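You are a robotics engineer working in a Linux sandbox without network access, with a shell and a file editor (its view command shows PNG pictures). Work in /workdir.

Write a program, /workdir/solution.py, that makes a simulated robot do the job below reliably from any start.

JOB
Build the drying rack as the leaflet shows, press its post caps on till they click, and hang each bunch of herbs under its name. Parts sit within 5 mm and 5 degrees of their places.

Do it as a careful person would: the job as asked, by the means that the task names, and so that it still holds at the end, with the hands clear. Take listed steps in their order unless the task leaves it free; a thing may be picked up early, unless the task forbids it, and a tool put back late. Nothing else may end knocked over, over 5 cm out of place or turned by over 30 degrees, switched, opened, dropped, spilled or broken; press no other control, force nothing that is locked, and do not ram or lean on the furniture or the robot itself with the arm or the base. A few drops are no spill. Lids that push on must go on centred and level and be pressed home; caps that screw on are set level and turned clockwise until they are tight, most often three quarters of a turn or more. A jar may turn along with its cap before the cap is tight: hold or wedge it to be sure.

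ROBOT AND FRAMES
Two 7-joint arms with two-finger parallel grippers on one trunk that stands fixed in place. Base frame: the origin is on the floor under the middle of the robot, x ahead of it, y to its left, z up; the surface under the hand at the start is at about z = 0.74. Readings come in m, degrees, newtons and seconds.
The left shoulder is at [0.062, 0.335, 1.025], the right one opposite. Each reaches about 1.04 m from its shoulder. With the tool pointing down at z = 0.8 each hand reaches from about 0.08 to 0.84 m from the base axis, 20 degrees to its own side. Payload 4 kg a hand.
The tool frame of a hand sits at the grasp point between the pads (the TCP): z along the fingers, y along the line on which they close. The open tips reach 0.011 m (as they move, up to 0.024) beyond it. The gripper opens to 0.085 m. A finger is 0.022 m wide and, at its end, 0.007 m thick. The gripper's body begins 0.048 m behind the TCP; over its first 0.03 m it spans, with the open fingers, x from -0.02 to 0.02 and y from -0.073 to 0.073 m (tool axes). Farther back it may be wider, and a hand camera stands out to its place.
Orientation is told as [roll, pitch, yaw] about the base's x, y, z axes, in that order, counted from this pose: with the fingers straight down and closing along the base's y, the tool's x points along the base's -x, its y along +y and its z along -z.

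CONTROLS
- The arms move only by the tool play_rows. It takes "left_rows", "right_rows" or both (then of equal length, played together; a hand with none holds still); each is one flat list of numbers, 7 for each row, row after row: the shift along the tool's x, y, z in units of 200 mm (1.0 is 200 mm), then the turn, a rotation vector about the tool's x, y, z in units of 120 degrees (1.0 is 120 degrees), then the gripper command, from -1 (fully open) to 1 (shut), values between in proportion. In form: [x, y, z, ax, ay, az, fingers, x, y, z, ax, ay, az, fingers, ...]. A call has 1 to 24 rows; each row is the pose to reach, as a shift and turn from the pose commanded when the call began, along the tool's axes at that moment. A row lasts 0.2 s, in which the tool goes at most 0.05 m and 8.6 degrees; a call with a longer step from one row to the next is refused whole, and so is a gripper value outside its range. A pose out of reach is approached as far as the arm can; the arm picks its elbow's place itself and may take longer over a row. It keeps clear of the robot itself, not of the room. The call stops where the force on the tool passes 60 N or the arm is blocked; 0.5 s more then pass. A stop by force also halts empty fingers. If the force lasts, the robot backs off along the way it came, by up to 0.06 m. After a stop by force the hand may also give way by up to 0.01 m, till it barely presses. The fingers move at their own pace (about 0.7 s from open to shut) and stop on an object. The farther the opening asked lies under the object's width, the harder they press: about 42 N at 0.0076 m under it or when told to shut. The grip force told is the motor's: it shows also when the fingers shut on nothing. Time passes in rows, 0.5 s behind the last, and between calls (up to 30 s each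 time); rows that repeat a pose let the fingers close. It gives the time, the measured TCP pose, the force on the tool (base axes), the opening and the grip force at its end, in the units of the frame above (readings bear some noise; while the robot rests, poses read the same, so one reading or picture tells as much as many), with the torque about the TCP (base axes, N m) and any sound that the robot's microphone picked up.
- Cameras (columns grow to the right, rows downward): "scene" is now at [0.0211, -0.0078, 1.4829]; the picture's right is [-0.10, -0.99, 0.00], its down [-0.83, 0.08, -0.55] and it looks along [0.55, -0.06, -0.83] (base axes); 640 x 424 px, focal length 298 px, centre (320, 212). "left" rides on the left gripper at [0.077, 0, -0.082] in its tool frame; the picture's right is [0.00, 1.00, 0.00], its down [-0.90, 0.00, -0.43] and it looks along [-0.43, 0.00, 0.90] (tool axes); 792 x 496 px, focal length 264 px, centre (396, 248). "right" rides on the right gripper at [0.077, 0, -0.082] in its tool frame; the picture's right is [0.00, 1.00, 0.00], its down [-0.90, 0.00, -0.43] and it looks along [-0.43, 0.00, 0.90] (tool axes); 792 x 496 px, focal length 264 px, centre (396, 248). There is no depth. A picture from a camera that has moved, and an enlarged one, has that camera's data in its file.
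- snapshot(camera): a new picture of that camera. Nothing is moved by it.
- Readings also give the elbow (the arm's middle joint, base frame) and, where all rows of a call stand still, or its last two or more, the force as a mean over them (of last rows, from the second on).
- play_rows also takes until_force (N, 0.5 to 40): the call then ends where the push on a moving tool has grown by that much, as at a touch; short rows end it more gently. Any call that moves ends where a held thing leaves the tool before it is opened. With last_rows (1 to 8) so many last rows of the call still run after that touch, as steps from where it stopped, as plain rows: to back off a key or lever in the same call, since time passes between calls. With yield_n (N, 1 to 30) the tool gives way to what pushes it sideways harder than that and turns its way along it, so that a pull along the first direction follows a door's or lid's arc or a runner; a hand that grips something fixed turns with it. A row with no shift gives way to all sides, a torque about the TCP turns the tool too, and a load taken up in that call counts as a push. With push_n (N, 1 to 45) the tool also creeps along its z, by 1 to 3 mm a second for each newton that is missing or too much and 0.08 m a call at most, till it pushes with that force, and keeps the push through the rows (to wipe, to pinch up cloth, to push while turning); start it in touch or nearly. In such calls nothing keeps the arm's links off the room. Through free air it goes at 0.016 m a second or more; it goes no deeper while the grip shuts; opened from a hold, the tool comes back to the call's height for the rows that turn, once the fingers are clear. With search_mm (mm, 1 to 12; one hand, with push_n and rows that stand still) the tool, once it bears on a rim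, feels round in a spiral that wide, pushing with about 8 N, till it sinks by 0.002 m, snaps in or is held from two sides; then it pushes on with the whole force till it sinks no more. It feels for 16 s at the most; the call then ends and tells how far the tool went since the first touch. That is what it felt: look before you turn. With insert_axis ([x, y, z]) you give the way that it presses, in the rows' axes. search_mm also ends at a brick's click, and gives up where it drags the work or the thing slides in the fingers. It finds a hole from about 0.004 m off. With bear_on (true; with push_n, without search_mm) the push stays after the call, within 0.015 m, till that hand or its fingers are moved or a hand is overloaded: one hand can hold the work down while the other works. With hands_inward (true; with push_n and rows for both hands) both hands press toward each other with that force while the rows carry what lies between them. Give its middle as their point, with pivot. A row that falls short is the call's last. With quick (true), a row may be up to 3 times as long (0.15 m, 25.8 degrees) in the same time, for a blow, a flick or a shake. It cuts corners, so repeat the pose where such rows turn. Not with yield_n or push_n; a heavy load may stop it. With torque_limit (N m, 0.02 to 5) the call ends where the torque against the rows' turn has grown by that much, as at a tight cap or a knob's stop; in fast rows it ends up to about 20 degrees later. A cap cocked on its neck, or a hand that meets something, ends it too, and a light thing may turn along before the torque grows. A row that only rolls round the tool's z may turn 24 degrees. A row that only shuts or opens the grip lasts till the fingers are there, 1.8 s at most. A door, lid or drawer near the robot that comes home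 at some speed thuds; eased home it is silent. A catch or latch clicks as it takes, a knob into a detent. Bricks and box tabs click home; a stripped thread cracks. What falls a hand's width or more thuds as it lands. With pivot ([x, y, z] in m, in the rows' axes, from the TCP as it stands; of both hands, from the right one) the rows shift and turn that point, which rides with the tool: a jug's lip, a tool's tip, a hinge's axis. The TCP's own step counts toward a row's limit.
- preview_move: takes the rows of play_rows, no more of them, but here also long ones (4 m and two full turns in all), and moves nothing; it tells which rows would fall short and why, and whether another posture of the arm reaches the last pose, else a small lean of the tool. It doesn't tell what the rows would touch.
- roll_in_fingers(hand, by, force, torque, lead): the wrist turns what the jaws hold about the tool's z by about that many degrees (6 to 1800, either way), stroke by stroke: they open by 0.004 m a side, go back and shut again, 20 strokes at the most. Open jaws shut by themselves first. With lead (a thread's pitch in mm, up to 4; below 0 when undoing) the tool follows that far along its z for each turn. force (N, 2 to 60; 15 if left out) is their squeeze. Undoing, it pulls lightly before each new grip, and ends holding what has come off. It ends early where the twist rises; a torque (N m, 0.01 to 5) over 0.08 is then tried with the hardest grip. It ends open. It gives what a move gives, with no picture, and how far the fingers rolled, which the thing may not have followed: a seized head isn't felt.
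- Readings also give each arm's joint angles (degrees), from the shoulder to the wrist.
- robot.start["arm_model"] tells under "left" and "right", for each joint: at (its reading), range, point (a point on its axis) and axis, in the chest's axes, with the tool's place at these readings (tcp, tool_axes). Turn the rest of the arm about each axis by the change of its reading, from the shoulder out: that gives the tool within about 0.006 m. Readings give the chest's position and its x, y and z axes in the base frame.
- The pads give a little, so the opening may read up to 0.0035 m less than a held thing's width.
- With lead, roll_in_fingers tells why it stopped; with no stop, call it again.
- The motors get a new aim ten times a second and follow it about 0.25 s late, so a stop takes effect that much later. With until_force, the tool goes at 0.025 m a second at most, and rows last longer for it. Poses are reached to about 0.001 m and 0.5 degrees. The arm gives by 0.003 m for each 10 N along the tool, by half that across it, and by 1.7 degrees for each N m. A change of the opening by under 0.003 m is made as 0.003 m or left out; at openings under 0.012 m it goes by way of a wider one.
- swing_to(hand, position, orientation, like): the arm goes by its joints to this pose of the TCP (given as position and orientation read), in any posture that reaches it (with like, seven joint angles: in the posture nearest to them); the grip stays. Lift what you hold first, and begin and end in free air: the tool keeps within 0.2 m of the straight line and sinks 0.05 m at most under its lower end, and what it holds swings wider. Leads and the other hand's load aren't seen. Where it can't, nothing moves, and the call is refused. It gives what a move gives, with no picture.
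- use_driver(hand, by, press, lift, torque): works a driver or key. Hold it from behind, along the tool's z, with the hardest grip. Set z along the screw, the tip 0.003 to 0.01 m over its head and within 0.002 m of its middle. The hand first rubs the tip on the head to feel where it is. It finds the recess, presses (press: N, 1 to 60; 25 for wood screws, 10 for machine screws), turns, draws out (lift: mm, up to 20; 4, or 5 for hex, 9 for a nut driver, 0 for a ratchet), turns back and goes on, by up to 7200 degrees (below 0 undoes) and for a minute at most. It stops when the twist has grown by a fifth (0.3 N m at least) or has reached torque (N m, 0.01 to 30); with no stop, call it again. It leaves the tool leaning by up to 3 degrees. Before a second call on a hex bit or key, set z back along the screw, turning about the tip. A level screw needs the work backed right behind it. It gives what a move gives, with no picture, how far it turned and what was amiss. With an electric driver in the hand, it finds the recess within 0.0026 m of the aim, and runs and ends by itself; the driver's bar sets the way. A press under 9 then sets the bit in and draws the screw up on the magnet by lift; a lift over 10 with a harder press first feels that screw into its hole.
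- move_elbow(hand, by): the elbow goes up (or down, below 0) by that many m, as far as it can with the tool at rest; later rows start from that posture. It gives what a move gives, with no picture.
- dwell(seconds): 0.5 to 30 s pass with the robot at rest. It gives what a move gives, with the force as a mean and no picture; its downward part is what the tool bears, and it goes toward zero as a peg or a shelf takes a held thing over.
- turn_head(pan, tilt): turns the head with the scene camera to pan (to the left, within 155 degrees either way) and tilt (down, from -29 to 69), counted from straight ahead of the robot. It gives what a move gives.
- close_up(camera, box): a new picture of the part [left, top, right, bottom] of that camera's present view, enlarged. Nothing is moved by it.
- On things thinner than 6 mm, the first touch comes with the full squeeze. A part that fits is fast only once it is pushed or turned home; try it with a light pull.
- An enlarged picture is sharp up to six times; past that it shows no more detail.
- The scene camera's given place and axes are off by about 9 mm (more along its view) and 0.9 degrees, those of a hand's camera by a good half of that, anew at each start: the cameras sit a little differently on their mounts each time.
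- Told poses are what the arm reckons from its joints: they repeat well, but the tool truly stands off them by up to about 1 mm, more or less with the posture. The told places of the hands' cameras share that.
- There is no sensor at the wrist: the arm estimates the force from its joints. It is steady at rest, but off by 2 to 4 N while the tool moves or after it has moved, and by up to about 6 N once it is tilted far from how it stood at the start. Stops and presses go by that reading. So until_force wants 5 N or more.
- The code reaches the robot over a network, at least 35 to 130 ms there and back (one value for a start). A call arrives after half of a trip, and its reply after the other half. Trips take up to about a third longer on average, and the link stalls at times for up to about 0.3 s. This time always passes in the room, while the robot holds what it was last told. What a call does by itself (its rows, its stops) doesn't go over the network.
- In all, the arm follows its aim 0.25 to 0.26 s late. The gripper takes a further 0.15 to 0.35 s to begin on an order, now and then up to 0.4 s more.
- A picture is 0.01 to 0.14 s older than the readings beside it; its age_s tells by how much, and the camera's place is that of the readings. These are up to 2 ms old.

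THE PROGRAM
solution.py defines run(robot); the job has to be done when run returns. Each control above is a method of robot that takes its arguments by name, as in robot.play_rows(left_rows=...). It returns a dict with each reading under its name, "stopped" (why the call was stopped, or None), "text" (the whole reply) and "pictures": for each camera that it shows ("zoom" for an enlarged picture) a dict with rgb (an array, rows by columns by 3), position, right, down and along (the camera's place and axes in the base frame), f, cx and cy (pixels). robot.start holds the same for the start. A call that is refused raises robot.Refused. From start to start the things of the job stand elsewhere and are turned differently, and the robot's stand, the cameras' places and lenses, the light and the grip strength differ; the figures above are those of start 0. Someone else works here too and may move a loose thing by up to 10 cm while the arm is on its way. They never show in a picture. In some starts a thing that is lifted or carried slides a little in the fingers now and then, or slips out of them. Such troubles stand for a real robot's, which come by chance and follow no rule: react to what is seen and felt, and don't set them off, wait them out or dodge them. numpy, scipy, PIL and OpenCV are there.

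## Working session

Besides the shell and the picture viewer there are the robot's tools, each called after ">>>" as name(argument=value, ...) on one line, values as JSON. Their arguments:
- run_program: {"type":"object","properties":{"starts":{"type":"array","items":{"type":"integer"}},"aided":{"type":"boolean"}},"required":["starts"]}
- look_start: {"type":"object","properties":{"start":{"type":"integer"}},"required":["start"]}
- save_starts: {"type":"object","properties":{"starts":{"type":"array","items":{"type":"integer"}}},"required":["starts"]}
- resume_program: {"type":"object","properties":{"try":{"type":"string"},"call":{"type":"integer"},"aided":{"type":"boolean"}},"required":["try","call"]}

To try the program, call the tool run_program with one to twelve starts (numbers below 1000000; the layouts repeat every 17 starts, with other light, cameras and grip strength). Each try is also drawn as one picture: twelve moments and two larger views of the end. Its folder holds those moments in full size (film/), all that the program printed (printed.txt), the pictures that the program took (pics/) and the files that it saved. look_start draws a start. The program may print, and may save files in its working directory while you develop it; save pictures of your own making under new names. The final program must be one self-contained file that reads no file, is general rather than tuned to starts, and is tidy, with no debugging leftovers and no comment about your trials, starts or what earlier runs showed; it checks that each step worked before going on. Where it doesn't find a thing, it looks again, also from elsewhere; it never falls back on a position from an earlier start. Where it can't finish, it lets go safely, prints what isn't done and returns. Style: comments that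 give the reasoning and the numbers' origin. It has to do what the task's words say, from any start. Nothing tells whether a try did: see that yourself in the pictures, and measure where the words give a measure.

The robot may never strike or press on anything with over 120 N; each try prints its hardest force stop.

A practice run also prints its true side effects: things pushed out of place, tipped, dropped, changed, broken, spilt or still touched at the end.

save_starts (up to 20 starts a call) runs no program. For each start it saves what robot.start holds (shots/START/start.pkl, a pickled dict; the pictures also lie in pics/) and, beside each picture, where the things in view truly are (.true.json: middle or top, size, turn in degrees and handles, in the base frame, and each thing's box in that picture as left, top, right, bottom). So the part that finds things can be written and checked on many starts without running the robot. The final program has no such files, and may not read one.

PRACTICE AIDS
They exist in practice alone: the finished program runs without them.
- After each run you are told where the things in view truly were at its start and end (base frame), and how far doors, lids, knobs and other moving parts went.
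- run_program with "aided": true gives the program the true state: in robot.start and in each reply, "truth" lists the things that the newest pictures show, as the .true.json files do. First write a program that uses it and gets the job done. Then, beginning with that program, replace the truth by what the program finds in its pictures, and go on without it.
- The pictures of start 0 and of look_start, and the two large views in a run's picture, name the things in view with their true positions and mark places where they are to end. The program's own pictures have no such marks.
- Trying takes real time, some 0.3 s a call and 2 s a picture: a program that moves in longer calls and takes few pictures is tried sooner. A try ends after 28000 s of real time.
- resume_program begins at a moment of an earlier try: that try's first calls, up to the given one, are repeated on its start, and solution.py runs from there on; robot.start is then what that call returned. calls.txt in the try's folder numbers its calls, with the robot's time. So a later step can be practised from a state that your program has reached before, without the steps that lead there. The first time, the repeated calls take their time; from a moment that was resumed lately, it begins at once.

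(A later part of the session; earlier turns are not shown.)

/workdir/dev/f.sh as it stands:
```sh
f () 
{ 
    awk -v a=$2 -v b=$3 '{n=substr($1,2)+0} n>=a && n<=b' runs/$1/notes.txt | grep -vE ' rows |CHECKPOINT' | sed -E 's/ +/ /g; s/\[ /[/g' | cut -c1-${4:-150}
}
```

```bash
cd /workdir; . dev/f.sh; f 027_start103 455 530 260
```

```text
[455 876s] pressing 11.7 
[456 876s] REPLY heard: snap
[456 876s] pressing 15.7 snap
[458 880s] fill the right cap left 2.22 [0.59 0.49 0.75]
[462 890s] confirm cap 0.95 0.89 57 [0.9 0.09 1.02 0.03 -1.06 0. ]
[465 896s] took cap 21.7 38.4 [0.5 0.1 -1.8]
[466 896s] confirm cap 0.83 0.72 57 [-0.03 0.39 0.67 0.04 0.76 0. ]
[468 900s] REPLY stopped in row 5 (left hand): the held thing left the tool; the commanded pose is now the measured one
[468 900s] TROUBLE the cap slipped out of the left hand
[471 906s] cap [0.81]
[471 906s] fill the right cap left 1.46 [0.61 0.39 0.75]
[474 910s] others 0.33 [0.24 0.2 0.18 0.17 0.15 0.21 0.3 0.26 0.35 0.35 0.22]
[474 910s] confirm cap 0.64 0.33 54 [0.88 0.01 -0.09 -0. -0.15 -0. ]
[474 910s] TROUBLE the cap is not where it lay
[477 915s] cap [0.82]
[477 915s] fill the right cap left 1.93 [0.62 0.39 0.75]
[480 920s] others 0.26 [0.18 0.3 0.2 0.23 0.13 0.17 0.2 0.27 0.3 0.27 0.21]
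[480 920s] confirm cap 0.63 0.26 54 [-0.08 0.35 0.42 -0.01 1.5 0. ]
[480 920s] TROUBLE the cap is not where it lay
[483 924s] cap [0.85]
[483 924s] fill the right cap left 1.73 [0.62 0.39 0.75]
[486 929s] others 0.27 [0.21 0.33 0.24 0.25 0.15 0.22 0.13 0.29 0.25 0.31 0.2 ]
[486 929s] confirm cap 0.63 0.27 56 [0.52 0.16 0.67 -0.01 0.64 0. ]
[486 929s] TROUBLE the cap is not where it lay
[489 933s] cap [0.82]
[489 933s] fill the right cap left 1.72 [0.62 0.39 0.75]
[492 938s] others 0.23 [0.21 0.25 0.24 0.29 0.17 0.2 0.2 0.3 0.29 0.29 0.2 ]
[492 938s] confirm cap 0.61 0.23 57 [0.2 0.34 0.76 -0.01 -1.02 -0. ]
[492 938s] TROUBLE the cap is not where it lay
[495 942s] cap [0.82]
[495 942s] fill the right cap left 1.72 [0.62 0.39 0.75]
[498 947s] others 0.25 [0.36 0.4 0.27 0.27 0.13 0.2 0.15 0.31 0.29 0.27 0.21]
[498 947s] confirm cap 0.66 0.4 50 [-10.73 0.09 5.46 0. 43.62 -0. ]
[498 947s] TROUBLE the cap is not where it lay
[501 951s] cap [0.81]
[501 951s] fill the right cap left 3.03 [0.62 0.39 0.75]
[501 951s] swing left 2 [-15.9 42.1 7.7 60.9 -19.9 83.8 115.6] to [-24.49 58.71 -43.35 62.69 34.61 78.37 153.26] 0.53
[505 958s] others 0.13 [0.29 0.21 0.28 0.38 0.37 0.22 0.15 0.16 0.26 0.3 0.23]
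[505 958s] confirm cap 0.68 0.38 45 [-11.19 0.04 20.06 -0. 129.49 0. ]
[505 958s] TROUBLE the cap is not where it lay
[508 964s] cap [0.79]
[508 964s] fill the right cap left 2.99 [0.62 0.39 0.75]
[511 970s] others 0.13 [0.3 0.26 0.29 0.33 0.39 0.15 0.2 0.16 0.24 0.26 0.23]
[511 970s] confirm cap 0.69 0.39 46 [-4.36 -0.14 24.35 0. 156.63 -0. ]
[511 970s] TROUBLE the cap is not where it lay
[514 975s] cap [0.79]
[514 975s] fill the right cap left 1.9 [0.61 0.39 0.75]
[517 982s] others 0.31 [0.2 0.26 0.25 0.21 0.28 0.22 0.28 0.22 0.35 0.32 0.19]
[517 982s] confirm cap 0.63 0.31 54 [-0.05 0.01 0.61 -0. -1.28 -0. ]
[517 982s] TROUBLE the cap is not where it lay
[520 986s] cap [0.82]
[520 986s] fill the right cap left 1.9 [0.62 0.39 0.75]
[523 992s] others 0.23 [0.16 0.31 0.29 0.25 0.17 0.17 0.13 0.29 0.28 0.33 0.19]
[523 992s] confirm cap 0.64 0.33 49 [11.44 0.02 6.14 -0. -46.28 -0. ]
[523 992s] TROUBLE the cap is not where it lay
[526 997s] cap [0.84]
[526 997s] fill the right cap left 1.71 [0.62 0.39 0.75]
[529 1001s] others 0.26 [0.21 0.28 0.25 0.27 0.17 0.22 0.17 0.3 0.25 0.31 0.22]
[529 1001s] confirm cap 0.63 0.26 57 [0.71 0.32 0.5 -0.01 -0.77 -0. ]
[529 1001s] TROUBLE the cap is not where it lay
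```

```bash
cd /workdir; cat src/60_bench.py src/70_handling.py
```

```text
# ---------------------------------------------------------------- the table and what lies on it

# The robot's own trunk with its deck, and the mast that carries its head.
TRUNK = np.array([[(-0.2, -0.42, 0), (0.13, 0.42, 0.89)], [(-0.1, -0.08, 0), (0.08, 0.08, 1.6)]])


class Part:
    """One part of the kit at the pose T. Once it is built in, seat is its pose in the rack's frame."""

    def __init__(self, kind, T):
        self.kind, self.T, self.seat = kind, T, None
        self.colour = None    # of a bunch's flowers, or of each of the rail's labels
        self.tried = []       # the hands and grips by which it has been taken where it lies
        self.fittings = 0     # how often it has been offered to the rack in its present grip
        self.balked = []      # the hands that have failed to build it in
        self.checked = False  # for the base: whether its front has been told from its back
        self.clicked = False  # for a cap: whether it has been heard to snap on

    @property
    def middle(self):
        return apply(self.T, self.kind.middle)


class Bench:
    """What is known of the table and the parts."""

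    def __init__(self, body):
        self.body, self.parts, self.level = body, [], TABLE
        self.plan = self.top = None  # a grid over the table, and the cells where its top is open
        self.reserved = []           # the room that each seat of the rack will take, as (boxes, pose)
        self.furniture = []          # as (boxes, pose) too
        self.last_seen = None        # where the part lost last had been

    def lose(self, part):
        self.parts.remove(part)
        self.last_seen = part.middle

    def of(self, kind):
        return [p for p in self.parts if p.kind is kind]

    def resting(self, without=()):
        held = [hand.load for hand in self.body.hands]
        return [p for p in self.parts if p not in held and p not in without]

    def loose(self):
        """The parts that lie on the table, waiting to be built in."""
        return [p for p in self.resting() if p.kind is not BASE and not p.seat]

    def shapes(self, without=()):
        return [(p.kind.shape, p.T) for p in self.resting(without)]

    def carried(self):
        return [(hand.load.kind.shape, hand.tool @ hand.grip) for hand in self.body.hands if hand.load]

    def obstacles(self, without=(), arm=None, balls=(), also=()):
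        """The furniture and the parts, with an arm or other balls if given, and also other (boxes, pose)."""
        things = [(p.kind.bulk, p.T) for p in self.resting(without)] + [(TRUNK, np.eye(4))] + self.furniture
        return Obstacles(things + list(also), arm.balls(arm.q)[0] if arm else balls)

    def near(self, kind, T, margin):
        """The loose parts within a margin of where a kind of part would lie at T."""
        outline = self.plan.outline(kind, T, margin)
        return [p for p in self.loose() if (self.covered([p], 0) & outline).any()]

    def covered(self, parts, margin):
        mask = np.zeros(self.plan.shape, bool)
        for part in parts:
            mask |= self.plan.outline(part.kind, part.T, margin)
        return mask

    def bare(self, views, plan):
        """The cells in wide stretches (50 cm2) of bare table."""
        mask = colours(views, plan.points(self.level), of="things").reshape(plan.shape) < 0.3
        patches = label(binary_opening(mask, iterations=2))[0]
        mask = (patches > 0) & (np.bincount(patches.ravel())[patches] * plan.cell ** 2 > 0.005)
        if not mask.any():
            raise Trouble("no table is in view")
        return mask

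    def sketch(self, view):
        """Takes the table's corners from a view of the head camera. Until the parts are known,
        all that lies on it counts as 50 mm high, and its back as taken by the leaflet."""
        plan = Plan((0.15, -1.0), (1.4, 1.0), 5 * MM)
        lo, hi = np.percentile(plan.point(np.argwhere(self.bare([view], plan))), (0.3, 99.7), axis=0)
        self.plan = Plan(lo - 0.04, hi + 0.04, 3 * MM)
        self.furniture = [(np.array([[(lo[0], -2, 0), (2, 2, self.level + 0.05)], [(hi[0], -2, 0), (2, 2, 2)],
                                     [(lo[0] + 0.4, -2, 0), (2, (lo[1] + hi[1]) / 2, self.level + 0.26)]]), np.eye(4))]
        return lo, hi

    def furnish(self, views):
        """Takes the open table top from the hands' views. What ends it short of the wall is the
        leaflet, which becomes a row of boxes. It is 0.31 m tall and leans back by over 30 degrees."""
        plan = self.plan
        seen = self.bare(views, plan) | self.covered(self.parts, 5 * MM)
        taken = binary_opening(hull(seen) & ~seen, np.ones((15, 15)))  # patches over 45 mm wide
        self.top = hull(seen) & (np.cumsum(taken, axis=0) == 0)
        ends = np.where(self.top, np.arange(plan.shape[0])[:, None], 0).max(0)
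        front, wall = plan.point(np.argwhere(self.top).min(0))[0], plan.point((ends.max(), 0))[0]
        # The finger tips have to come close to the table, so its box ends 8 mm lower.
        self.furniture = [(np.array([[(front, -2, 0), (2, 2, self.level - 8 * MM)], [(wall, -2, 0), (2, 2, 2)]]), np.eye(4))]
        for i, strip in enumerate(np.array_split(np.flatnonzero(self.top.sum(0) > 0.3 / plan.cell), 48)):
            (x, y0, _), (_, y1, _) = plan.point([(ends[strip].min(), strip[0]), (0, strip[-1] + 1)])
            if x < wall - 0.03:  # the first reaches on over the next table, which has a leaflet too
                box = [(0, y0 if i else -2, 0), (0.2, y1, 0.33)]
                self.furniture.append((np.array([box]), shift(x, 0, self.level) @ turn(Y, 28)))

    def things(self, views):
        """A map of how surely something lies on each cell, apart from the rack."""
        standing = [(p.kind.shape, p.T) for p in self.resting() if p.seat is not None]
        things = colours(views, self.plan.points(self.level + 0.01), standing, "things").reshape(self.plan.shape)
        return np.where(self.top, np.nan_to_num(things, nan=0.3), np.nan).astype(np.float32)

    def missing(self):
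        return [kind for kind in KINDS if len(self.of(kind)) < kind.count]

    def search(self, views, tumbled=False):
        """Looks in these views for the parts that are missing; tumbled ones may lie on any side."""
        things = self.things(views)
        for kind in self.missing():
            things[self.covered(self.resting(), 4 * MM)] = 0.3
            rests = kind.rests if tumbled else kind.rests[:1]
            for T in spot(kind, rests, views, self.plan, things, self.level, self.shapes(), kind.count - len(self.of(kind))):
                part = Part(kind, T)
                part.colour = flowers(T, views) if kind is BUNCH else labels(T, views) if kind is RAIL else None
                self.parts.append(part)

    def calibrate(self, views, parts, mm):
        """Fits parts and cameras together. A hand's camera may only turn about its TCP, since it is
        already set on the pads."""
        cameras = {v.camera: Guess(None, np.eye(4), spread(0.3, 0.25), inv(v.camera.on_tool)) for v in views}
        guesses = [lying(p.kind, p.T, mm, mm / 3, 1.5) for p in parts]
        fit(guesses, views, self.shapes(parts), cameras)
        for camera, guess in cameras.items():
            camera.mount = camera.mount @ guess.T
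            note("camera", camera.name, untwist(camera.mount) / spread(1, 1), np.array([g.share for g in guesses]))  # dev
        for part, guess in zip(parts, guesses):
            part.T = guess.T
        self.level = np.median([apply(p.T, p.kind.corners)[:, 2].min() for p in parts])

    def take_stock(self, views):
        """Finds the kit in the hands' first views, and by it their cameras' places."""
        for hand in self.body.hands:
            hand.camera.correct(calibrate_on_pads(hand.camera, views), views)
        for view in views:
            tones(view)
        for camera, change in reconcile(views, self.plan.points(self.level + 8 * MM)[::3]).items():
            camera.correct(change, views)
            note("rough", camera.name, untwist(camera.mount) / spread(1, 1))  # dev
        self.top = hull(self.bare(views, self.plan))
        things = self.things(views)
        rough = []
        for kind in (BASE, SCREEN):
            poses = [place @ kind.rests[0] for place in candidates(kind, kind.rests[0], self.plan, things, self.level, 4)]
            rough += [Part(kind, T) for T in sorted(poses, key=lambda T: -likeness(kind, T, views))[:kind.count]]
        if not rough:
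            raise Trouble("no kit is in view")
        self.calibrate(views, rough, 3.0)
        self.search(views)
        self.calibrate(views, [p for p in self.parts if p.kind.length > 0.2] or rough, 1.0)

    def confirm(self, part, views, felt=False):
        """Fits a lying part anew in close views, and tells whether it is still there. A right pose
        finds over half of its edges. More are wanted where glare takes its colour, and of a long
        part, whose sides also match when it has moved along them, unless the fingers have felt it."""
        kind, others = part.kind, self.shapes([part])
        score, guess = settle(kind, part.T, views, others, 2.0)
        if guess.share < 0.7:  # it may lie another way round, or have fallen onto another part
            tries = [settle(kind, T, views, others, 2.0) for T in look_alikes(kind, part.T)[1:]]
            if kind.length > 0.2:
                tries.append(settle(kind, shift(z=5 * MM) @ part.T, views, others, 3.0, height=4.0, tilt=2.0))
            note("others", guess.share, np.array([t[1].share for t in tries]))  # dev
            score, guess = max([(score, guess)] + [t for t in tries if t[1].share > guess.share + 0.08], key=lambda t: t[1].share)
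        note("confirm", part.kind.name, score, guess.share, guess.shown, untwist(inv(part.T) @ guess.T) / spread(1, 1))  # dev
        doubtful = not felt and (kind.length > 0.2 or score <= LIKELY)
        there = guess.share > (0.62 if doubtful else 0.45) and (score > LIKELY or guess.shown > 30)
        if there:
            part.T = guess.T
        return there

# ---------------------------------------------------------------- looking about, taking and laying down

class Grasp:
    """A hand's way to take a part: grip is the part's pose in the tool frame, and opening how
    wide the fingers come down."""

    def __init__(self, hand, grip, width, opening, cost):
        self.hand, self.grip, self.width, self.opening, self.cost = hand, grip, width, opening, cost

    def approach(self, T):
        tool = T @ inv(self.grip)
        return [tool @ shift(z=-0.08), tool]


class Handler:
    """Moves the hands about the table, and loose parts with them."""

    def __init__(self, robot):
        self.body = Body(robot)
        self.hands, self.bench, self.surveyed = self.body.hands, Bench(self.body), False

    def free_hands(self):
        return [hand for hand in self.hands if not hand.load]

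    def park(self, hand, poses=()):
        """Takes a hand back beside its shoulder, or further out if the other is to pass near by."""
        T = hand.parks[any(np.linalg.norm((U - hand.parks[0])[:2, 3]) < 0.35 for U in poses)]
        if apart(hand.tool, T)[0] > 0.02:
            hand.travel([T], self.bench.obstacles(arm=hand.other))

    def travel(self, hand, poses):
        """Takes a hand to the first of some poses, with the other one out of its way."""
        try:
            self.park(hand.other, poses)
        except NoWay:
            self.park(hand)
            self.park(hand.other, poses)
        hand.travel(poses, self.bench.obstacles(arm=hand.other))

    # ---- looking

    def viewpoints(self, hand, target, directions, distance, obstacles):
        """The best few poses from which a hand's camera looks at target along one of these
        directions, as (cost, hand, pose). Each direction comes with a cost of its own."""
        options = []
        for direction, cost in sorted(directions, key=lambda d: d[1]):
            if options and min(o[0] for o in options) < cost + 1.5:
                break
            right = unit(np.cross(direction, Z + 0.01 * X))
            eye = pose(target - distance * direction, np.array([right, np.cross(direction, right), direction]).T)
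            for roll in (0, 90, 180, 270):
                # The target goes 10 degrees above the picture's middle, clear of the fingers.
                tool = eye @ turn(Z, roll) @ turn(X, -10) @ inv(hand.camera.on_tool)
                if obstacles.gap(placed(hand.bulk(OPEN), tool))[0] > 0.025:
                    options.append((cost + hand.ease([tool], obstacles), hand, tool))
        return [option for option in options if np.isfinite(option[0])]

    def point_camera(self, viewpoints, alone=False):
        """Goes to the best viewpoint that a way leads to. Returns the camera, or None."""
        for _, hand, tool in sorted(viewpoints, key=lambda option: option[0])[:4]:
            try:
                if alone:
                    self.travel(hand, [tool])
                else:
                    hand.travel([tool], self.bench.obstacles(arm=hand.other))
            except NoWay:
                continue
            if not hand.load and hand.width < OPEN - 0.005:
                hand.fingers(OPEN)
            return hand.camera
        return None

    def visit(self, target, directions, distance):
        """Brings a hand's camera, a free one's if there is one, to look at target along one of these
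        directions, the earlier the better. Returns the camera, or None if no hand can."""
        ranked = [(direction, 0.4 * rank) for rank, direction in enumerate(unit(directions))]
        return self.point_camera([option for hand in self.free_hands() or self.hands
                                  for option in self.viewpoints(hand, target, ranked, distance, self.bench.obstacles())], True)

    def overlook(self, point, distance=0.33):
        """A view from above of the table about a point, or None."""
        out = unit(np.r_[point[:2], 0])
        camera = self.visit(np.r_[point[:2], self.bench.level], [lean * out - Z for lean in (0, 0.3, 0.6, 1.0)], distance)
        return camera and camera.look()

    def survey(self):
        """Finds the table and the kit. Each hand looks twice, turned half round in between, which
        shows up how its camera sits on it."""
        bench = self.bench
        bench.parts.clear()
        self.body.call("turn_head", pan=0, tilt=50)
        lo, hi = bench.sketch(self.body.scene.look())
        views = []
        for ahead, aside, up, attitude in ((0.09, 0.28, 0.33, DOWN), (0.2, 0.25, 0.32, turn(Z, 180) @ DOWN @ turn(Y, 25))):
            for hand in self.hands[::-1]:
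                place = shift(lo[0] + ahead, (lo[1] + hi[1]) / 2 + aside * hand.side, TABLE + up)
                hand.travel([place @ attitude], bench.obstacles(arm=hand.other))
                views.append(hand.camera.look())
        bench.take_stock(views)
        self.recover(views)
        bench.furnish(views)
        self.surveyed = True

    def recover(self, views=()):
        """Looks for the parts that are missing, first where one was last and then all over the table."""
        bench = self.bench
        cells = bench.plan.point(np.argwhere(bench.top))
        lo, hi = cells.min(0), cells.max(0)
        points = [lo + (hi - lo) * (u, v, 0) for u in (0.2, 0.6) for v in (0.15, 0.5, 0.85)]
        if bench.last_seen is not None:
            points = [bench.last_seen] + sorted(points, key=lambda p: np.linalg.norm(p - bench.last_seen))
        views = list(views)
        for point in points:
            if not bench.missing():
                return
            view = self.overlook(point)
            if view:
                views.append(view)
                bench.search(views[-3:], tumbled=True)
        if bench.missing():
            raise Trouble("not found: " + ", ".join(kind.name for kind in bench.missing()))

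    # ---- taking

    def grasps(self, part, T, hands, onward=([],), building=False, slide=(), among=None, enough=4):
        """The best few ways to take a part that lies at T and to carry on with it: straight on
        through the poses slide, or after a free move through any one of the lists in onward.
        among are the obstacles about it, if other than the present ones."""
        obstacles, options = among or self.bench.obstacles([part]), []
        beyond = self.bench.obstacles([part] + [p for p in self.bench.parts if p.seat and part.kind is BASE])
        for grip, width, cost in HOLDS[part.kind].grips(T, self.bench.level, building):
            for slack in (6 * MM, 3 * MM):
                grasp = Grasp(None, grip, width, width + 2 * slack, 0)
                gap = obstacles.gap(placed(hand_balls(grasp.opening), straight(grasp.approach(T), 0.01))).min()
                if gap > 3 * MM:
                    break
            if gap < 1 * MM:
                continue
            cost += 2 * max(0, 1 - gap / (8 * MM)) + (slack < 6 * MM) / 2
            before = grasp.approach(T) + [U @ inv(grip) for U in slide]
            for chain in onward:
                tools = [U @ inv(grip) for U in chain]
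                loaded = tools or before[2:]
                if not loaded or beyond.gap(placed(hand_balls(width + 6 * MM), straight(loaded, 0.01))).min() > 1 * MM:
                    stretches = [hand.chain.stretch(before + tools) for hand in hands]
                    options += [(cost + 20 * max(0, stretch - 0.85), hand, grasp, before, tools, cost)
                                for hand, stretch in zip(hands, stretches) if stretch < 0.99]
        found, takes, failed = [], {}, part.tried if T is part.T else []
        for _, hand, grasp, before, tools, cost in sorted(options, key=lambda option: option[0]):
            if (hand, grasp) not in takes:
                takes[hand, grasp] = hand.ways(before, obstacles)
            first, strain = takes[hand, grasp]
            if len(first):
                second, more = hand.ways(tools, beyond) if tools else (first, strain)
                total = (strain + np.linalg.norm(first - hand.q, axis=1) / 300)[:, None] + more + cdist(first, second) / 150
                if total.size:
                    # What has failed on this part before is tried last.
                    cost += sum(1.5 + 2 * (stride(grip, grasp.grip, 0.01, 5) < 1) for other, grip in failed if other is hand)
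                    cost += 2 * building * part.balked.count(hand)
                    found.append(Grasp(hand, grasp.grip, grasp.width, grasp.opening, cost + total.min()))
            if len(found) >= enough * (1 + 2 * len(failed + part.balked)):
                break
        return sorted(found, key=lambda grasp: grasp.cost)

    def within_reach(self, part, without=(), also=()):
        """Whether a hand can take a part, without some others and with also some (boxes, pose) about it."""
        return bool(self.grasps(part, part.T, self.hands, among=self.bench.obstacles([part, *without], also=also), enough=1))

    def hemmed_in(self, mover, T):
        """The parts that can be taken now, but no longer once mover lies at T."""
        return [p for p in self.bench.near(mover.kind, T, 0.04) if p is not mover
                and not self.within_reach(p, [mover], [(mover.kind.bulk, T)]) and self.within_reach(p)]

    def check(self, hand, part, felt=False):
        """Makes sure from a close picture that a part lies where it should."""
        corners = apply(part.T, part.kind.corners)
        if not self.bench.confirm(part, [hand.camera.look(np.vstack([corners - 0.015, corners + 0.015]))], felt):
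            self.bench.lose(part)
            raise Trouble(f"the {part.kind.name} is not where it lay")

    def take(self, part, grasp, then=None):
        """Shuts the fingers on a part, with a look before and after. then are the tool's poses
        that are to follow; by default the part is lifted."""
        hand, name = grasp.hand, part.kind.name
        part.tried.append((hand, grasp.grip))
        approach = grasp.approach(part.T)
        self.travel(hand, approach + (then or [shift(z=0.05) @ approach[-1]]))
        hand.fingers(grasp.opening)
        self.check(hand, part)
        if stride(part.T @ inv(grasp.grip), approach[-1], 0.015, 15) > 1:
            part.tried.pop()
            raise Trouble(f"the {name} does not lie as it seemed to")
        # The grip that was planned, but level and at the right height for the part as it now lies.
        grip = min((g for g, _, _ in HOLDS[part.kind].grips(part.T, self.bench.level)), key=lambda g: stride(g, grasp.grip, 0.01, 10))
        tool = part.T @ inv(grip)
        try:
            hand.follow([tool @ shift(z=-0.045), tool @ shift(z=-0.035)], 0.02)
            if hand.feel(tool[:3, 3] - hand.tool[:3, 3], 9, 3.5 * MM):
                raise Trouble(f"the fingers met something on their way to the {name}")
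            hand.hone(tool, tolerance=0.6 * MM)
            hand.fingers(grasp.width - 8 * MM)  # that far under its width gives the full squeeze
            note("took", name, hand.width / MM, float(hand.read("finger_force")), hand.read("wrist_force"))  # dev
            if not -5 * MM < hand.width - grasp.width < 3 * MM:
                raise Trouble(f"the fingers missed the {name}")
            self.check(hand, part, felt=True)
        except Trouble:
            hand.fingers(max(grasp.opening, hand.width + 6 * MM) if hand.opening < grasp.opening else grasp.opening)
            hand.go(tool @ shift(z=-0.08))
            if part in self.bench.parts:
                self.check(hand, part)
            raise
        hand.load, hand.grip, hand.gripped = part, inv(hand.tool) @ part.T, hand.width
        if then is None:
            hand.go(shift(z=0.05) @ hand.tool, 0.015)

    # ---- laying down

    def free_places(self, part, keep_off):
        """Poses in which a part can lie well clear of the others and of the cells keep_off,
        those nearest to the robot's easy reach first."""
        bench, kind = self.bench, part.kind
        taken = ~bench.top | bench.covered(bench.resting([part]), 0) | keep_off
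        room = (distance_transform_edt(~taken) * bench.plan.cell).astype(np.float32)
        rest = pose(-part.middle * (1, 1, 0) - bench.level * Z) @ part.T
        places = []
        for yaw in range(0, 360, 30):
            T = turn(Z, yaw) @ rest
            least = cv2.erode(room, centred(kind, bench.plan.cell).outline(kind, T).astype(np.uint8))[::6, ::6]
            for index in np.argwhere(least > 12 * MM):
                p = bench.plan.point(6 * index, bench.level)
                cost = np.linalg.norm((p - part.middle) * (1, 1, 0)) + abs(p[0] - 0.5) + 10 * max(0, 0.03 - least[tuple(index)])
                places.append((cost, pose(p) @ T))
        return [T for _, T in sorted(places, key=lambda place: place[0])]

    def put_down(self, hand, T):
        part = hand.load
        tool = T @ inv(hand.grip)
        self.travel(hand, [shift(z=0.05) @ tool, tool])
        if not hand.feel(-0.035 * Z, 9, 3.5 * MM):  # it may have slid lower in the fingers
            hand.feel(-0.0155 * Z, 6)
        hand.let_go()
        part.T, part.tried, part.fittings = T, [], 0
        self.check(hand, part)

    def lay_aside(self, part, onward=([],), later=0, keep_off=False):
        """Moves a part to a free place from which it can be built in by way of onward (or just
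        be taken again, if that has no poses) once that many of the rack's seats are filled.
        If a neighbour leaves the fingers no room, that one is moved instead."""
        bench = self.bench
        holder = next((hand for hand in self.hands if hand.load is part), None)
        if not holder and not self.within_reach(part):
            for other in bench.near(part.kind, part.T, 0.06):
                if other is not part and self.within_reach(part, [other]) and self.within_reach(other):
                    return self.lay_aside(other, keep_off=keep_off | bench.covered([part], 0.04))
            raise NoWay(f"no hand can get at the {part.kind.name}")
        obstacles, among = bench.obstacles(), bench.obstacles([part], also=bench.reserved[:later])
        tried, best = [], (np.inf, None, None)
        for T in self.free_places(part, keep_off):
            if any(stride(T, U, 0.06, 20) < 1 for U in tried):
                continue
            tried.append(T)
            down, grasp = [shift(z=0.05) @ T, T], None
            if holder:
                tools = [U @ inv(holder.grip) for U in down]
                clear = obstacles.gap(placed(hand_balls(holder.width + 0.01), tools)).min() > 4 * MM
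                cost = holder.ease(tools, obstacles) if clear else np.inf
            else:
                grasp = next(iter(self.grasps(part, part.T, self.free_hands(), [down], enough=2)), None)
                cost = grasp.cost if grasp else np.inf
            if cost < best[0]:
                again = self.grasps(part, T, self.hands, onward, any(onward), among=among, enough=2)
                if again and cost + again[0].cost < best[0] and not self.hemmed_in(part, T):
                    best = cost + again[0].cost, T, grasp
            # Moves that cost about 2 each are easy ones; the longer the search, the less choosy.
            if best[0] < 4.5 + len(tried) / 15 or len(tried) > 200:
                break
        cost, T, grasp = best
        if T is None:
            raise NoWay(f"there is no place to lay the {part.kind.name} aside")
        note("aside", part.kind.name, len(tried), cost, apply(T, part.kind.middle))  # dev
        if grasp:
            self.take(part, grasp)
        self.put_down(holder or grasp.hand, T)
```

```bash
cd /workdir; cat src/75_site.py src/76_rack.py src/78_fitting.py
```

```text
# ---------------------------------------------------------------- where the rack is built

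FACING = -90  # the heading of the rack's x when its front faces the robot


def unfitness(x, y, yaw, shoulders, margin):
    """How far a place of the base is from being fit for building, in metres; 0 if it is. With
    its fingers down a hand gets the rail over the posts up to 0.69 m from its shoulder, and with
    them level it needs 0.5 m of room before the pegs."""
    reach = np.max([np.hypot(x - s[0], y - s[1]) for s in shoulders], axis=0)
    return (np.maximum(0, reach - 0.69 + margin) + np.maximum(0, 0.5 + margin - x)
            + np.maximum(0, np.radians(np.abs(wrap(yaw - FACING)) - 15) * 0.3 + 3 * margin))


def slide_path(bench, base, shoulders):
    """Poses along which the base can slide to a fit place, over as little as may be of the other
    parts. It is the cheapest way through a lattice of places (9 mm) and headings (5 degrees)."""
    (x, y), yaw = base.T[:2, 3], heading(base.T[:, 0])
    plan, every = bench.plan, 3
    # Costs per cell covered: the rail is soon lifted, other parts are best given a wide berth.
    rails, others = ([p for p in bench.loose() if (p.kind is RAIL) == rail] for rail in (True, False))
    touch = 1.0 * bench.covered(others, 4 * MM)
    costs = 50.0 * ~bench.top + touch + 0.005 * bench.covered(others, 0.018) + 0.002 * bench.covered(rails, 6 * MM)
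    swing = wrap(FACING - yaw)
    yaws = yaw + 5 * np.arange(np.floor(min(swing, 0) / 5) - 3, np.ceil(max(swing, 0) / 5) + 4)
    start = np.rint(plan.index((x, y))).astype(int)
    rows, columns = (np.unique(np.clip(s + every * np.arange(*span), s % every, n - 1 - (n - 1 - s) % every))
                     for s, span, n in zip(start, ((-42, 10), (-24, 25)), plan.shape))
    stamps = [centred(BASE, plan.cell).outline(BASE, turn(Z, a)).astype(np.float32) for a in yaws]
    cost, touch = (np.array([cv2.filter2D(m, -1, stamp)[np.ix_(rows, columns)] for stamp in stamps]) for m in (costs, touch))
    cost += 1 + 30 * (touch > 0.5)
    nodes = np.arange(cost.size).reshape(cost.shape)
    tails, heads, lengths = [], [], []
    for step in itertools.product((-1, 0, 1), repeat=3):
        if step > (0, 0, 0):
            a, b = (nodes[tuple(slice(max(0, s * d), n + min(0, s * d)) for d, n in zip(step, nodes.shape))].ravel() for s in (1, -1))
            tails, heads = tails + [a], heads + [b]
            lengths.append(np.linalg.norm(step) * (cost.flat[a] + cost.flat[b]) / 2)
    graph = csr_matrix((np.concatenate(lengths), (np.concatenate(tails), np.concatenate(heads))), shape=(cost.size,) * 2)
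    first = nodes[np.abs(yaws - yaw).argmin(), np.searchsorted(rows, start[0]), np.searchsorted(columns, start[1])]
    total, before = dijkstra(graph, False, first, True)
    grid = np.meshgrid(yaws, x + (rows - start[0]) * plan.cell, y + (columns - start[1]) * plan.cell, indexing="ij")
    node = np.argmin(total + 5 * cost.ravel() + 1e5 * unfitness(grid[1], grid[2], grid[0], shoulders, 0.01).ravel())
    way = [node]
    while way[-1] != first:
        way.append(before[way[-1]])
    way = np.array([g.flat[way[::-1]] for g in grid]).T
    way[1:-1] = (way[:-2] + way[1:-1] + way[2:]) / 3
    return [shift(px, py, base.T[2, 3]) @ turn(Z, a) for a, px, py in way]


class Rack:
    """The base with what has been built on it."""

    def __init__(self, bench):
        self.bench, self.seats = bench, leaflet()
        self.astray = False  # whether it may have moved since it was last seen

    @property
    def base(self):
        return self.bench.of(BASE)[0]

    @property
    def T(self):
        return self.base.T

    def built(self):
        return [p for p in self.bench.parts if p.seat]

    def open_seats(self):
        return [seat for seat in self.seats if seat not in [p.seat for p in self.bench.parts]]

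    def undone(self):
        """The seats that are open, or whose cap has yet to click."""
        done = [p.seat for p in self.built() if p.clicked or p.kind is not CAP]
        return [seat for seat in self.seats if seat not in done]

    def stands_at(self, T):
        self.base.T, self.astray = T, False
        for part in self.built():
            part.T = T @ part.seat.T
        self.reserve(T)

    def reserve(self, T):
        """Marks the room of a finished rack at T, with some to spare: the keys may push it back."""
        spare = np.array([(-8, -8, -8), (8, 20, 8)]) * MM
        self.bench.reserved = [(seat.kind.bulk + spare, T @ seat.T) for seat in self.seats]

    def ways_in(self, seat, site=None):
        """A part's course for each way round that it fits its seat."""
        site = self.T if site is None else site
        return [[site @ T @ turned for T in seat.course()] for turned in seat.turns]

    def seats_for(self, part):
        """The seats that a loose part may still take."""
        if part.kind is not BUNCH:
            return [seat for seat in self.open_seats() if seat.kind is part.kind]
        # Each label has its herb's colour. Pairing all six at once cancels how much paler the labels are.
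        bunches, weights = self.bench.of(BUNCH), (0.7, 1, 2)
        unlike = cdist(np.array([b.colour for b in bunches]) * weights, self.bench.of(RAIL)[0].colour * weights, "sqeuclidean")
        return [self.seats[-6:][linear_sum_assignment(unlike)[1][bunches.index(part)]]]

    def shapes_besides(self, kinds=(BASE, POST, SCREEN, RAIL), parts=()):
        """All that may hide these kinds of its parts, and these other parts."""
        return self.bench.shapes([p for p in [self.base] + self.built() if p.kind in kinds] + list(parts))

    def guess(self, T, mm, kinds=(BASE, POST, SCREEN, RAIL), about=None):
        """The guess that it stands level within some mm of T, going by the edges of these kinds
        of parts. With points given in about, it turns about them, and since its joints have play,
        only the edges within 70 mm of them count, unless they all belong to one part."""
        pieces = [(p.kind.shape, p.seat.T if p.seat else np.eye(4)) for p in [self.base] + self.built() if p.kind in kinds]
        T = pose(T[:3, 3]) @ turn(Z, heading(T[:, 0]))
        sigma = spread((mm, mm, 0.8), (0.15, 0.15, mm / 3))
        if about is None:
            return Guess(Shape.joined(pieces), T, sigma, T)
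        near = None if kinds == (RAIL,) else lambda points: cdist(points, about).min(1) < 0.07
        return Guess(Shape.joined(pieces), T, sigma, T @ pose(about.mean(0)), near)

    def holds(self, part, seat, views, cameras=None):
        """Whether these views show a part in a seat, within the job's 5 mm and 5 degrees. A bunch
        is free to swing and twist on its peg. An empty seat matches up to 0.4 of the edges by chance."""
        home, free = self.T @ seat.T, seat.kind is BUNCH
        guess = Guess(seat.kind.shape, home, spread(2, (4, 4, 10) if free else 1.5), home)
        joint = self.guess(self.T, 1.5, seat.hosts, seat.joints)
        fit([guess, joint], [copy.copy(view) for view in views], self.shapes_besides(seat.hosts, [part]), cameras)
        off, angle = apart(joint.T @ seat.T, guess.T)
        note("holds", seat.name, guess.share, guess.shown, joint.share, untwist(inv(joint.T @ seat.T) @ guess.T) / spread(1, 1))  # dev
        show(views, [guess, joint], self.shapes_besides(seat.hosts, [part]))  # dev
        return guess.share > 0.5 and off < 4.5 * MM and angle < (15 if free else 5)

    def find(self, view):
        """Its pose in a view, or None: first near where it was, then up to 0.12 m from there. The bare
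        base matches by up to 0.6 when it has moved along its length, so it has to match better;
        with screens, many edges lie between like tones and about half are found."""
        others, tries = self.shapes_besides() + self.bench.carried(), []
        sure = np.interp(len(self.built()), (0, 2, 5), (0.72, 0.55, 0.46))
        for reach, yaws, enough in ((0, (0,), sure), (0.02, (-5, 0, 5), sure), (0.12, (-16, -8, 0, 8, 16), 0.46)):
            steps = np.arange(-reach, reach + MM, 0.02)
            for x, y, yaw in itertools.product(steps, steps, yaws):
                tries.append(self.guess(shift(x, y) @ self.T @ turn(Z, yaw), 6.0))
                fit(tries[-1:], [view], others)
            best = self.guess(max(tries, key=lambda guess: guess.score).T, 1.5)
            fit([best], [view], others)
            note("rack", reach, best.share, best.shown, untwist(inv(self.T) @ best.T) / spread(1, 1))  # dev
            show([view], [best], others)  # dev
            if best.share > enough and best.shown > 40:
                return best.T
        return None


# ---------------------------------------------------------------- putting a part into its seat

Match = namedtuple("Match", "part rack eye score")  # guesses that were fitted together
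# The pads fix a part's place across them; along them it may have turned and slid.
SLIPS = [turn(Y, angle) for angle in (0, 5, -5, 10, -10, 15, -15, 20, -20)] + [pose(6 * MM * way) for way in (-X, -Z, X, Z)]


class Fitting:
    """A held part on its way into its seat, turned one of the ways that it fits.

    The rack slides on the table at about 4 N, less than the arm can feel, and a part may turn in
    the fingers. So every step is judged from pictures that show the part and the rack together,
    in which the cameras' errors cancel. watcher is the other hand's camera, looking on from the side."""

    def __init__(self, rack, hand, seat, turned):
        self.rack, self.hand, self.seat, self.turned, self.part = rack, hand, seat, turned, hand.load
        self.tips = apply(inv(seat.before(seat.depth) @ turned), seat.joints)  # where the part meets the rack
        self.watcher, self.drift = None, None  # drift corrects the watcher's place in its present posture
        self.first_grip, self.random = hand.grip, np.random.default_rng(0)

    @property
    def way(self):
        return self.rack.T[:3, :3] @ self.seat.way

    def tool(self, short):
        """The hand's pose with the part that far short of home."""
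        return self.rack.T @ self.seat.before(short) @ self.turned @ inv(self.hand.grip)

    def course(self):
        return [self.rack.T @ T @ self.turned @ inv(self.hand.grip) for T in self.seat.course()]

    def offsets(self, short=0.0):
        """From each tip to where it belongs with the part that far short of home."""
        return apply(self.tool(short) @ self.hand.grip, self.tips) - apply(self.hand.tool @ self.hand.grip, self.tips)

    @property
    def short(self):
        return np.max(self.offsets() @ self.way)

    def clear(self):
        """Whether the hand stays off the rack and the other parts with the grip as it is."""
        balls = placed(hand_balls(self.hand.width + 6 * MM), straight(self.course(), 0.01))
        return self.rack.bench.obstacles().gap(balls).min() > 0

    def ease(self):
        """What it costs the arm to go this way in; infinite if it can't."""
        return self.hand.ease(self.course(), self.rack.bench.obstacles()) if self.clear() else np.inf

    # ---- measuring

    def views(self, T):
        """Both cameras' views of the joints and of the part at T."""
        centres = np.vstack([apply(self.rack.T, self.seat.joints), apply(T, self.tips), apply(T @ inv(self.hand.grip), 0.015 * Z)])
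        points = (centres[:, None] + 0.04 * np.vstack([np.eye(3), -np.eye(3)])).reshape(-1, 3)
        return [camera.look(points) for camera in (self.hand.camera, self.watcher) if camera]

    def joint(self, T, mm):
        """The guess for the rack. Its parts have play, so only those at the joint count."""
        return self.rack.guess(T, mm, self.seat.hosts, self.seat.joints)

    def eye(self, drift, mm=0.3):
        """The guess for the watcher's drift: within that many mm of this, or of none."""
        return Guess(None, np.eye(4) if drift is None else drift, spread(mm, 0.15 * mm), np.eye(4))

    def measure(self, mm, pushed=0.0):
        """Finds the grip and the rack anew. The rack's place is known to some mm, unless it has
        been pushed along. Edges have false rests, so the fit starts over from whatever may have
        happened, and a new result counts if it is clearly better."""
        hand, others = self.hand, self.rack.shapes_besides(self.seat.hosts)
        joints = self.seat.joints  # dev
        views = self.views(hand.tool @ hand.grip)
        was, pads = hand.tool @ hand.grip, hand.tool @ shift(z=0.015)
        drifting, shifts = (1.0, 20) if self.drift is None else (0.3, 10)
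        roll = 4.0 if self.part.kind is BUNCH else 0.7  # its round neck rolls between the pads

        def fitted(held, rack, eye, slid=0.8, turned=1.0):
            part = Guess(self.part.kind.shape, held, spread((slid, 0.6, slid), (roll, turned, 0.7)), pads)
            fit([part, rack], [copy.copy(view) for view in views], others, {self.watcher: eye})
            return Match(part, rack, eye, part.score + rack.score - np.sum((eye.T[:3, 3] / (3 * MM)) ** 2))

        def better(new, old):
            return new.score > old.score + 1 + 0.1 * abs(old.score)

        best = fitted(was, self.joint(self.rack.T, mm), self.eye(self.drift, drifting))
        for moved in np.arange(0, pushed + 4 * MM, 5 * MM):
            other = fitted(was, self.joint(pose(moved * self.way) @ self.rack.T, 4.0), self.eye(self.drift, drifting))
            best = other if better(other.rack, best.rack) else best
        for _ in range(3):
            for slip in SLIPS:
                other = fitted(pads @ slip @ inv(pads) @ was, self.joint(best.rack.T, mm), self.eye(best.eye.T), 2.0, 2.5)
                best = other if better(other.part, best.part) and other.score > best.score else best
            if not self.watcher or self.short < self.seat.depth + 2 * MM:
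                break
            # The two arms may disagree by some mm. One camera then matches only the part and the
            # other only the rack, till the rack and the watcher are shifted together.
            unshifted = best
            for move in self.random.normal(scale=2.5 * MM, size=(shifts, 3)):
                drift = pose(move @ views[1].T[:3, :3]) @ best.eye.T
                other = fitted(best.part.T, self.joint(pose(move) @ best.rack.T, 1.5), self.eye(drift, 1.0))
                best = other if other.score > best.score + 3 else best
            if best.score < unshifted.score + 8:
                break
            note("shifted", unshifted.score, best.score)  # dev
        part, rack, eye, _ = fitted(best.part.T, self.joint(best.rack.T, 1.0), self.eye(best.eye.T))
        note("measure", len(views), part.share, rack.share, rack.shown, untwist(inv(pads) @ part.T @ inv(was) @ pads) / spread(1, 1),  # dev
             untwist(inv(self.rack.T @ pose(joints.mean(0))) @ rack.T @ pose(joints.mean(0))) / spread(1, 1), untwist(eye.T)[:3] / MM)  # dev
        show(views, [part, rack], others, self.watcher, eye)  # dev
        if part.share < 0.42:
            raise Trouble(f"the {self.part.kind.name} can't be made out in the fingers")
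        hand.grip, self.drift = inv(hand.tool) @ part.T, eye.T
        if rack.share > 0.35:
            self.rack.stands_at(rack.T)
        elif rack.shown > 15 or self.short < self.seat.depth + 0.025:  # further off, the joint may be out of view
            raise Astray("the rack is not where it stood")

    # ---- moving

    def hone(self, short):
        self.hand.hone(self.tool(short), apply(self.hand.grip, self.tips))

    def aim(self):
        """Brings the part to 4 mm before the joint, in line with it."""
        depth = self.seat.depth
        self.measure(2.0)
        for gap in (0.012, 0.004, 0.004):
            if not self.clear() or apart(self.first_grip, self.hand.grip)[1] > 25:
                raise Trouble(f"the {self.part.kind.name} sits too askew in the fingers")
            self.hone(depth + gap)
            self.measure(0.7)
            note("aim", gap / MM, self.offsets(depth + gap).ravel() / MM)  # dev
            if np.linalg.norm(self.offsets(depth + gap), axis=1).max() < 1 * MM:
                break
        self.hone(depth + 0.004)

    def push(self, short):
        """Pushes on till the part is that far short of home. A stop after some progress may be
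        mere friction. The long way down the posts goes faster."""
        for _ in range(5):
            before = self.short
            far = before - short > 0.06
            move = self.offsets(short + 0.01 * far).mean(0) @ self.way * self.way
            stopped = self.hand.feel(move, 7, 5 * MM if far else 1.5 * MM)
            if (not stopped and not far) or before - self.short < 2.5 * MM:
                break
        note("pushed", short / MM, self.short / MM, self.hand.read("wrist_force"))  # dev

    def reach(self, short, slack):
        """Pushes and looks till the part is within slack of that far from home, and tells whether
        it got there. Pushing 2 mm further takes up the play of the posts, where there is a stop to meet."""
        for _ in range(3):
            before = self.short
            self.push(short - 2 * MM * (not self.seat.drop))
            self.measure(0.7, pushed=(before - self.short) * (self.way[2] > -0.5))
            note("reach", short / MM, self.short / MM, self.offsets().ravel() / MM)  # dev
            if self.short < short + slack:
                return True
            if self.short > min(before - 1 * MM, self.seat.depth - 2 * MM):
                break
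        return False

    def insert(self):
        """Tries once to get the part home, and tells whether it is. The first push is short, so
        that a miss shifts the rack by less than a centimetre."""
        self.aim()
        entered = self.reach(self.seat.depth - self.seat.entry, 3 * MM)
        if not entered and self.part.kind is POST:  # its foot has 0.4 mm of room, finer than one camera can tell
            self.hand.grope(self.way)
            self.measure(1.5)
            note("groped", self.short / MM, self.offsets().ravel() / MM)  # dev
            entered = self.short < self.seat.depth - 5 * MM
        return entered and (self.short < self.seat.slack or self.reach(0, self.seat.slack))

    def withdraw(self, move):
        """Draws the part straight back by as much as this move goes back."""
        self.hand.go(pose(min(0, move @ self.way) * self.way) @ self.hand.tool, 0.006)

    def complete(self):
        """Gets the part home and lets it go. After a miss it is drawn back to 15 mm before the joint.
        A hand that gives up goes back as far as it came, since its measures can't be trusted then."""
        hand, start = self.hand, self.hand.tool
        try:
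            for _ in range(4):
                if self.insert():
                    break
                self.withdraw(self.offsets(self.seat.depth + 0.015).mean(0))
            else:
                raise Trouble(f"{self.seat.name} won't go home")
        except Trouble:
            if not hand.emptied:
                self.withdraw((start - hand.tool)[:3, 3])
            raise
        if self.part.kind is BUNCH:
            hand.go(shift(z=-self.seat.drop) @ hand.tool, 0.004)
        hand.let_go()

    def holds(self):
        """Whether the part has stayed in its seat without the hand."""
        return self.rack.holds(self.part, self.seat, self.views(self.rack.T @ self.seat.T @ self.turned), {self.watcher: self.eye(self.drift)})
```

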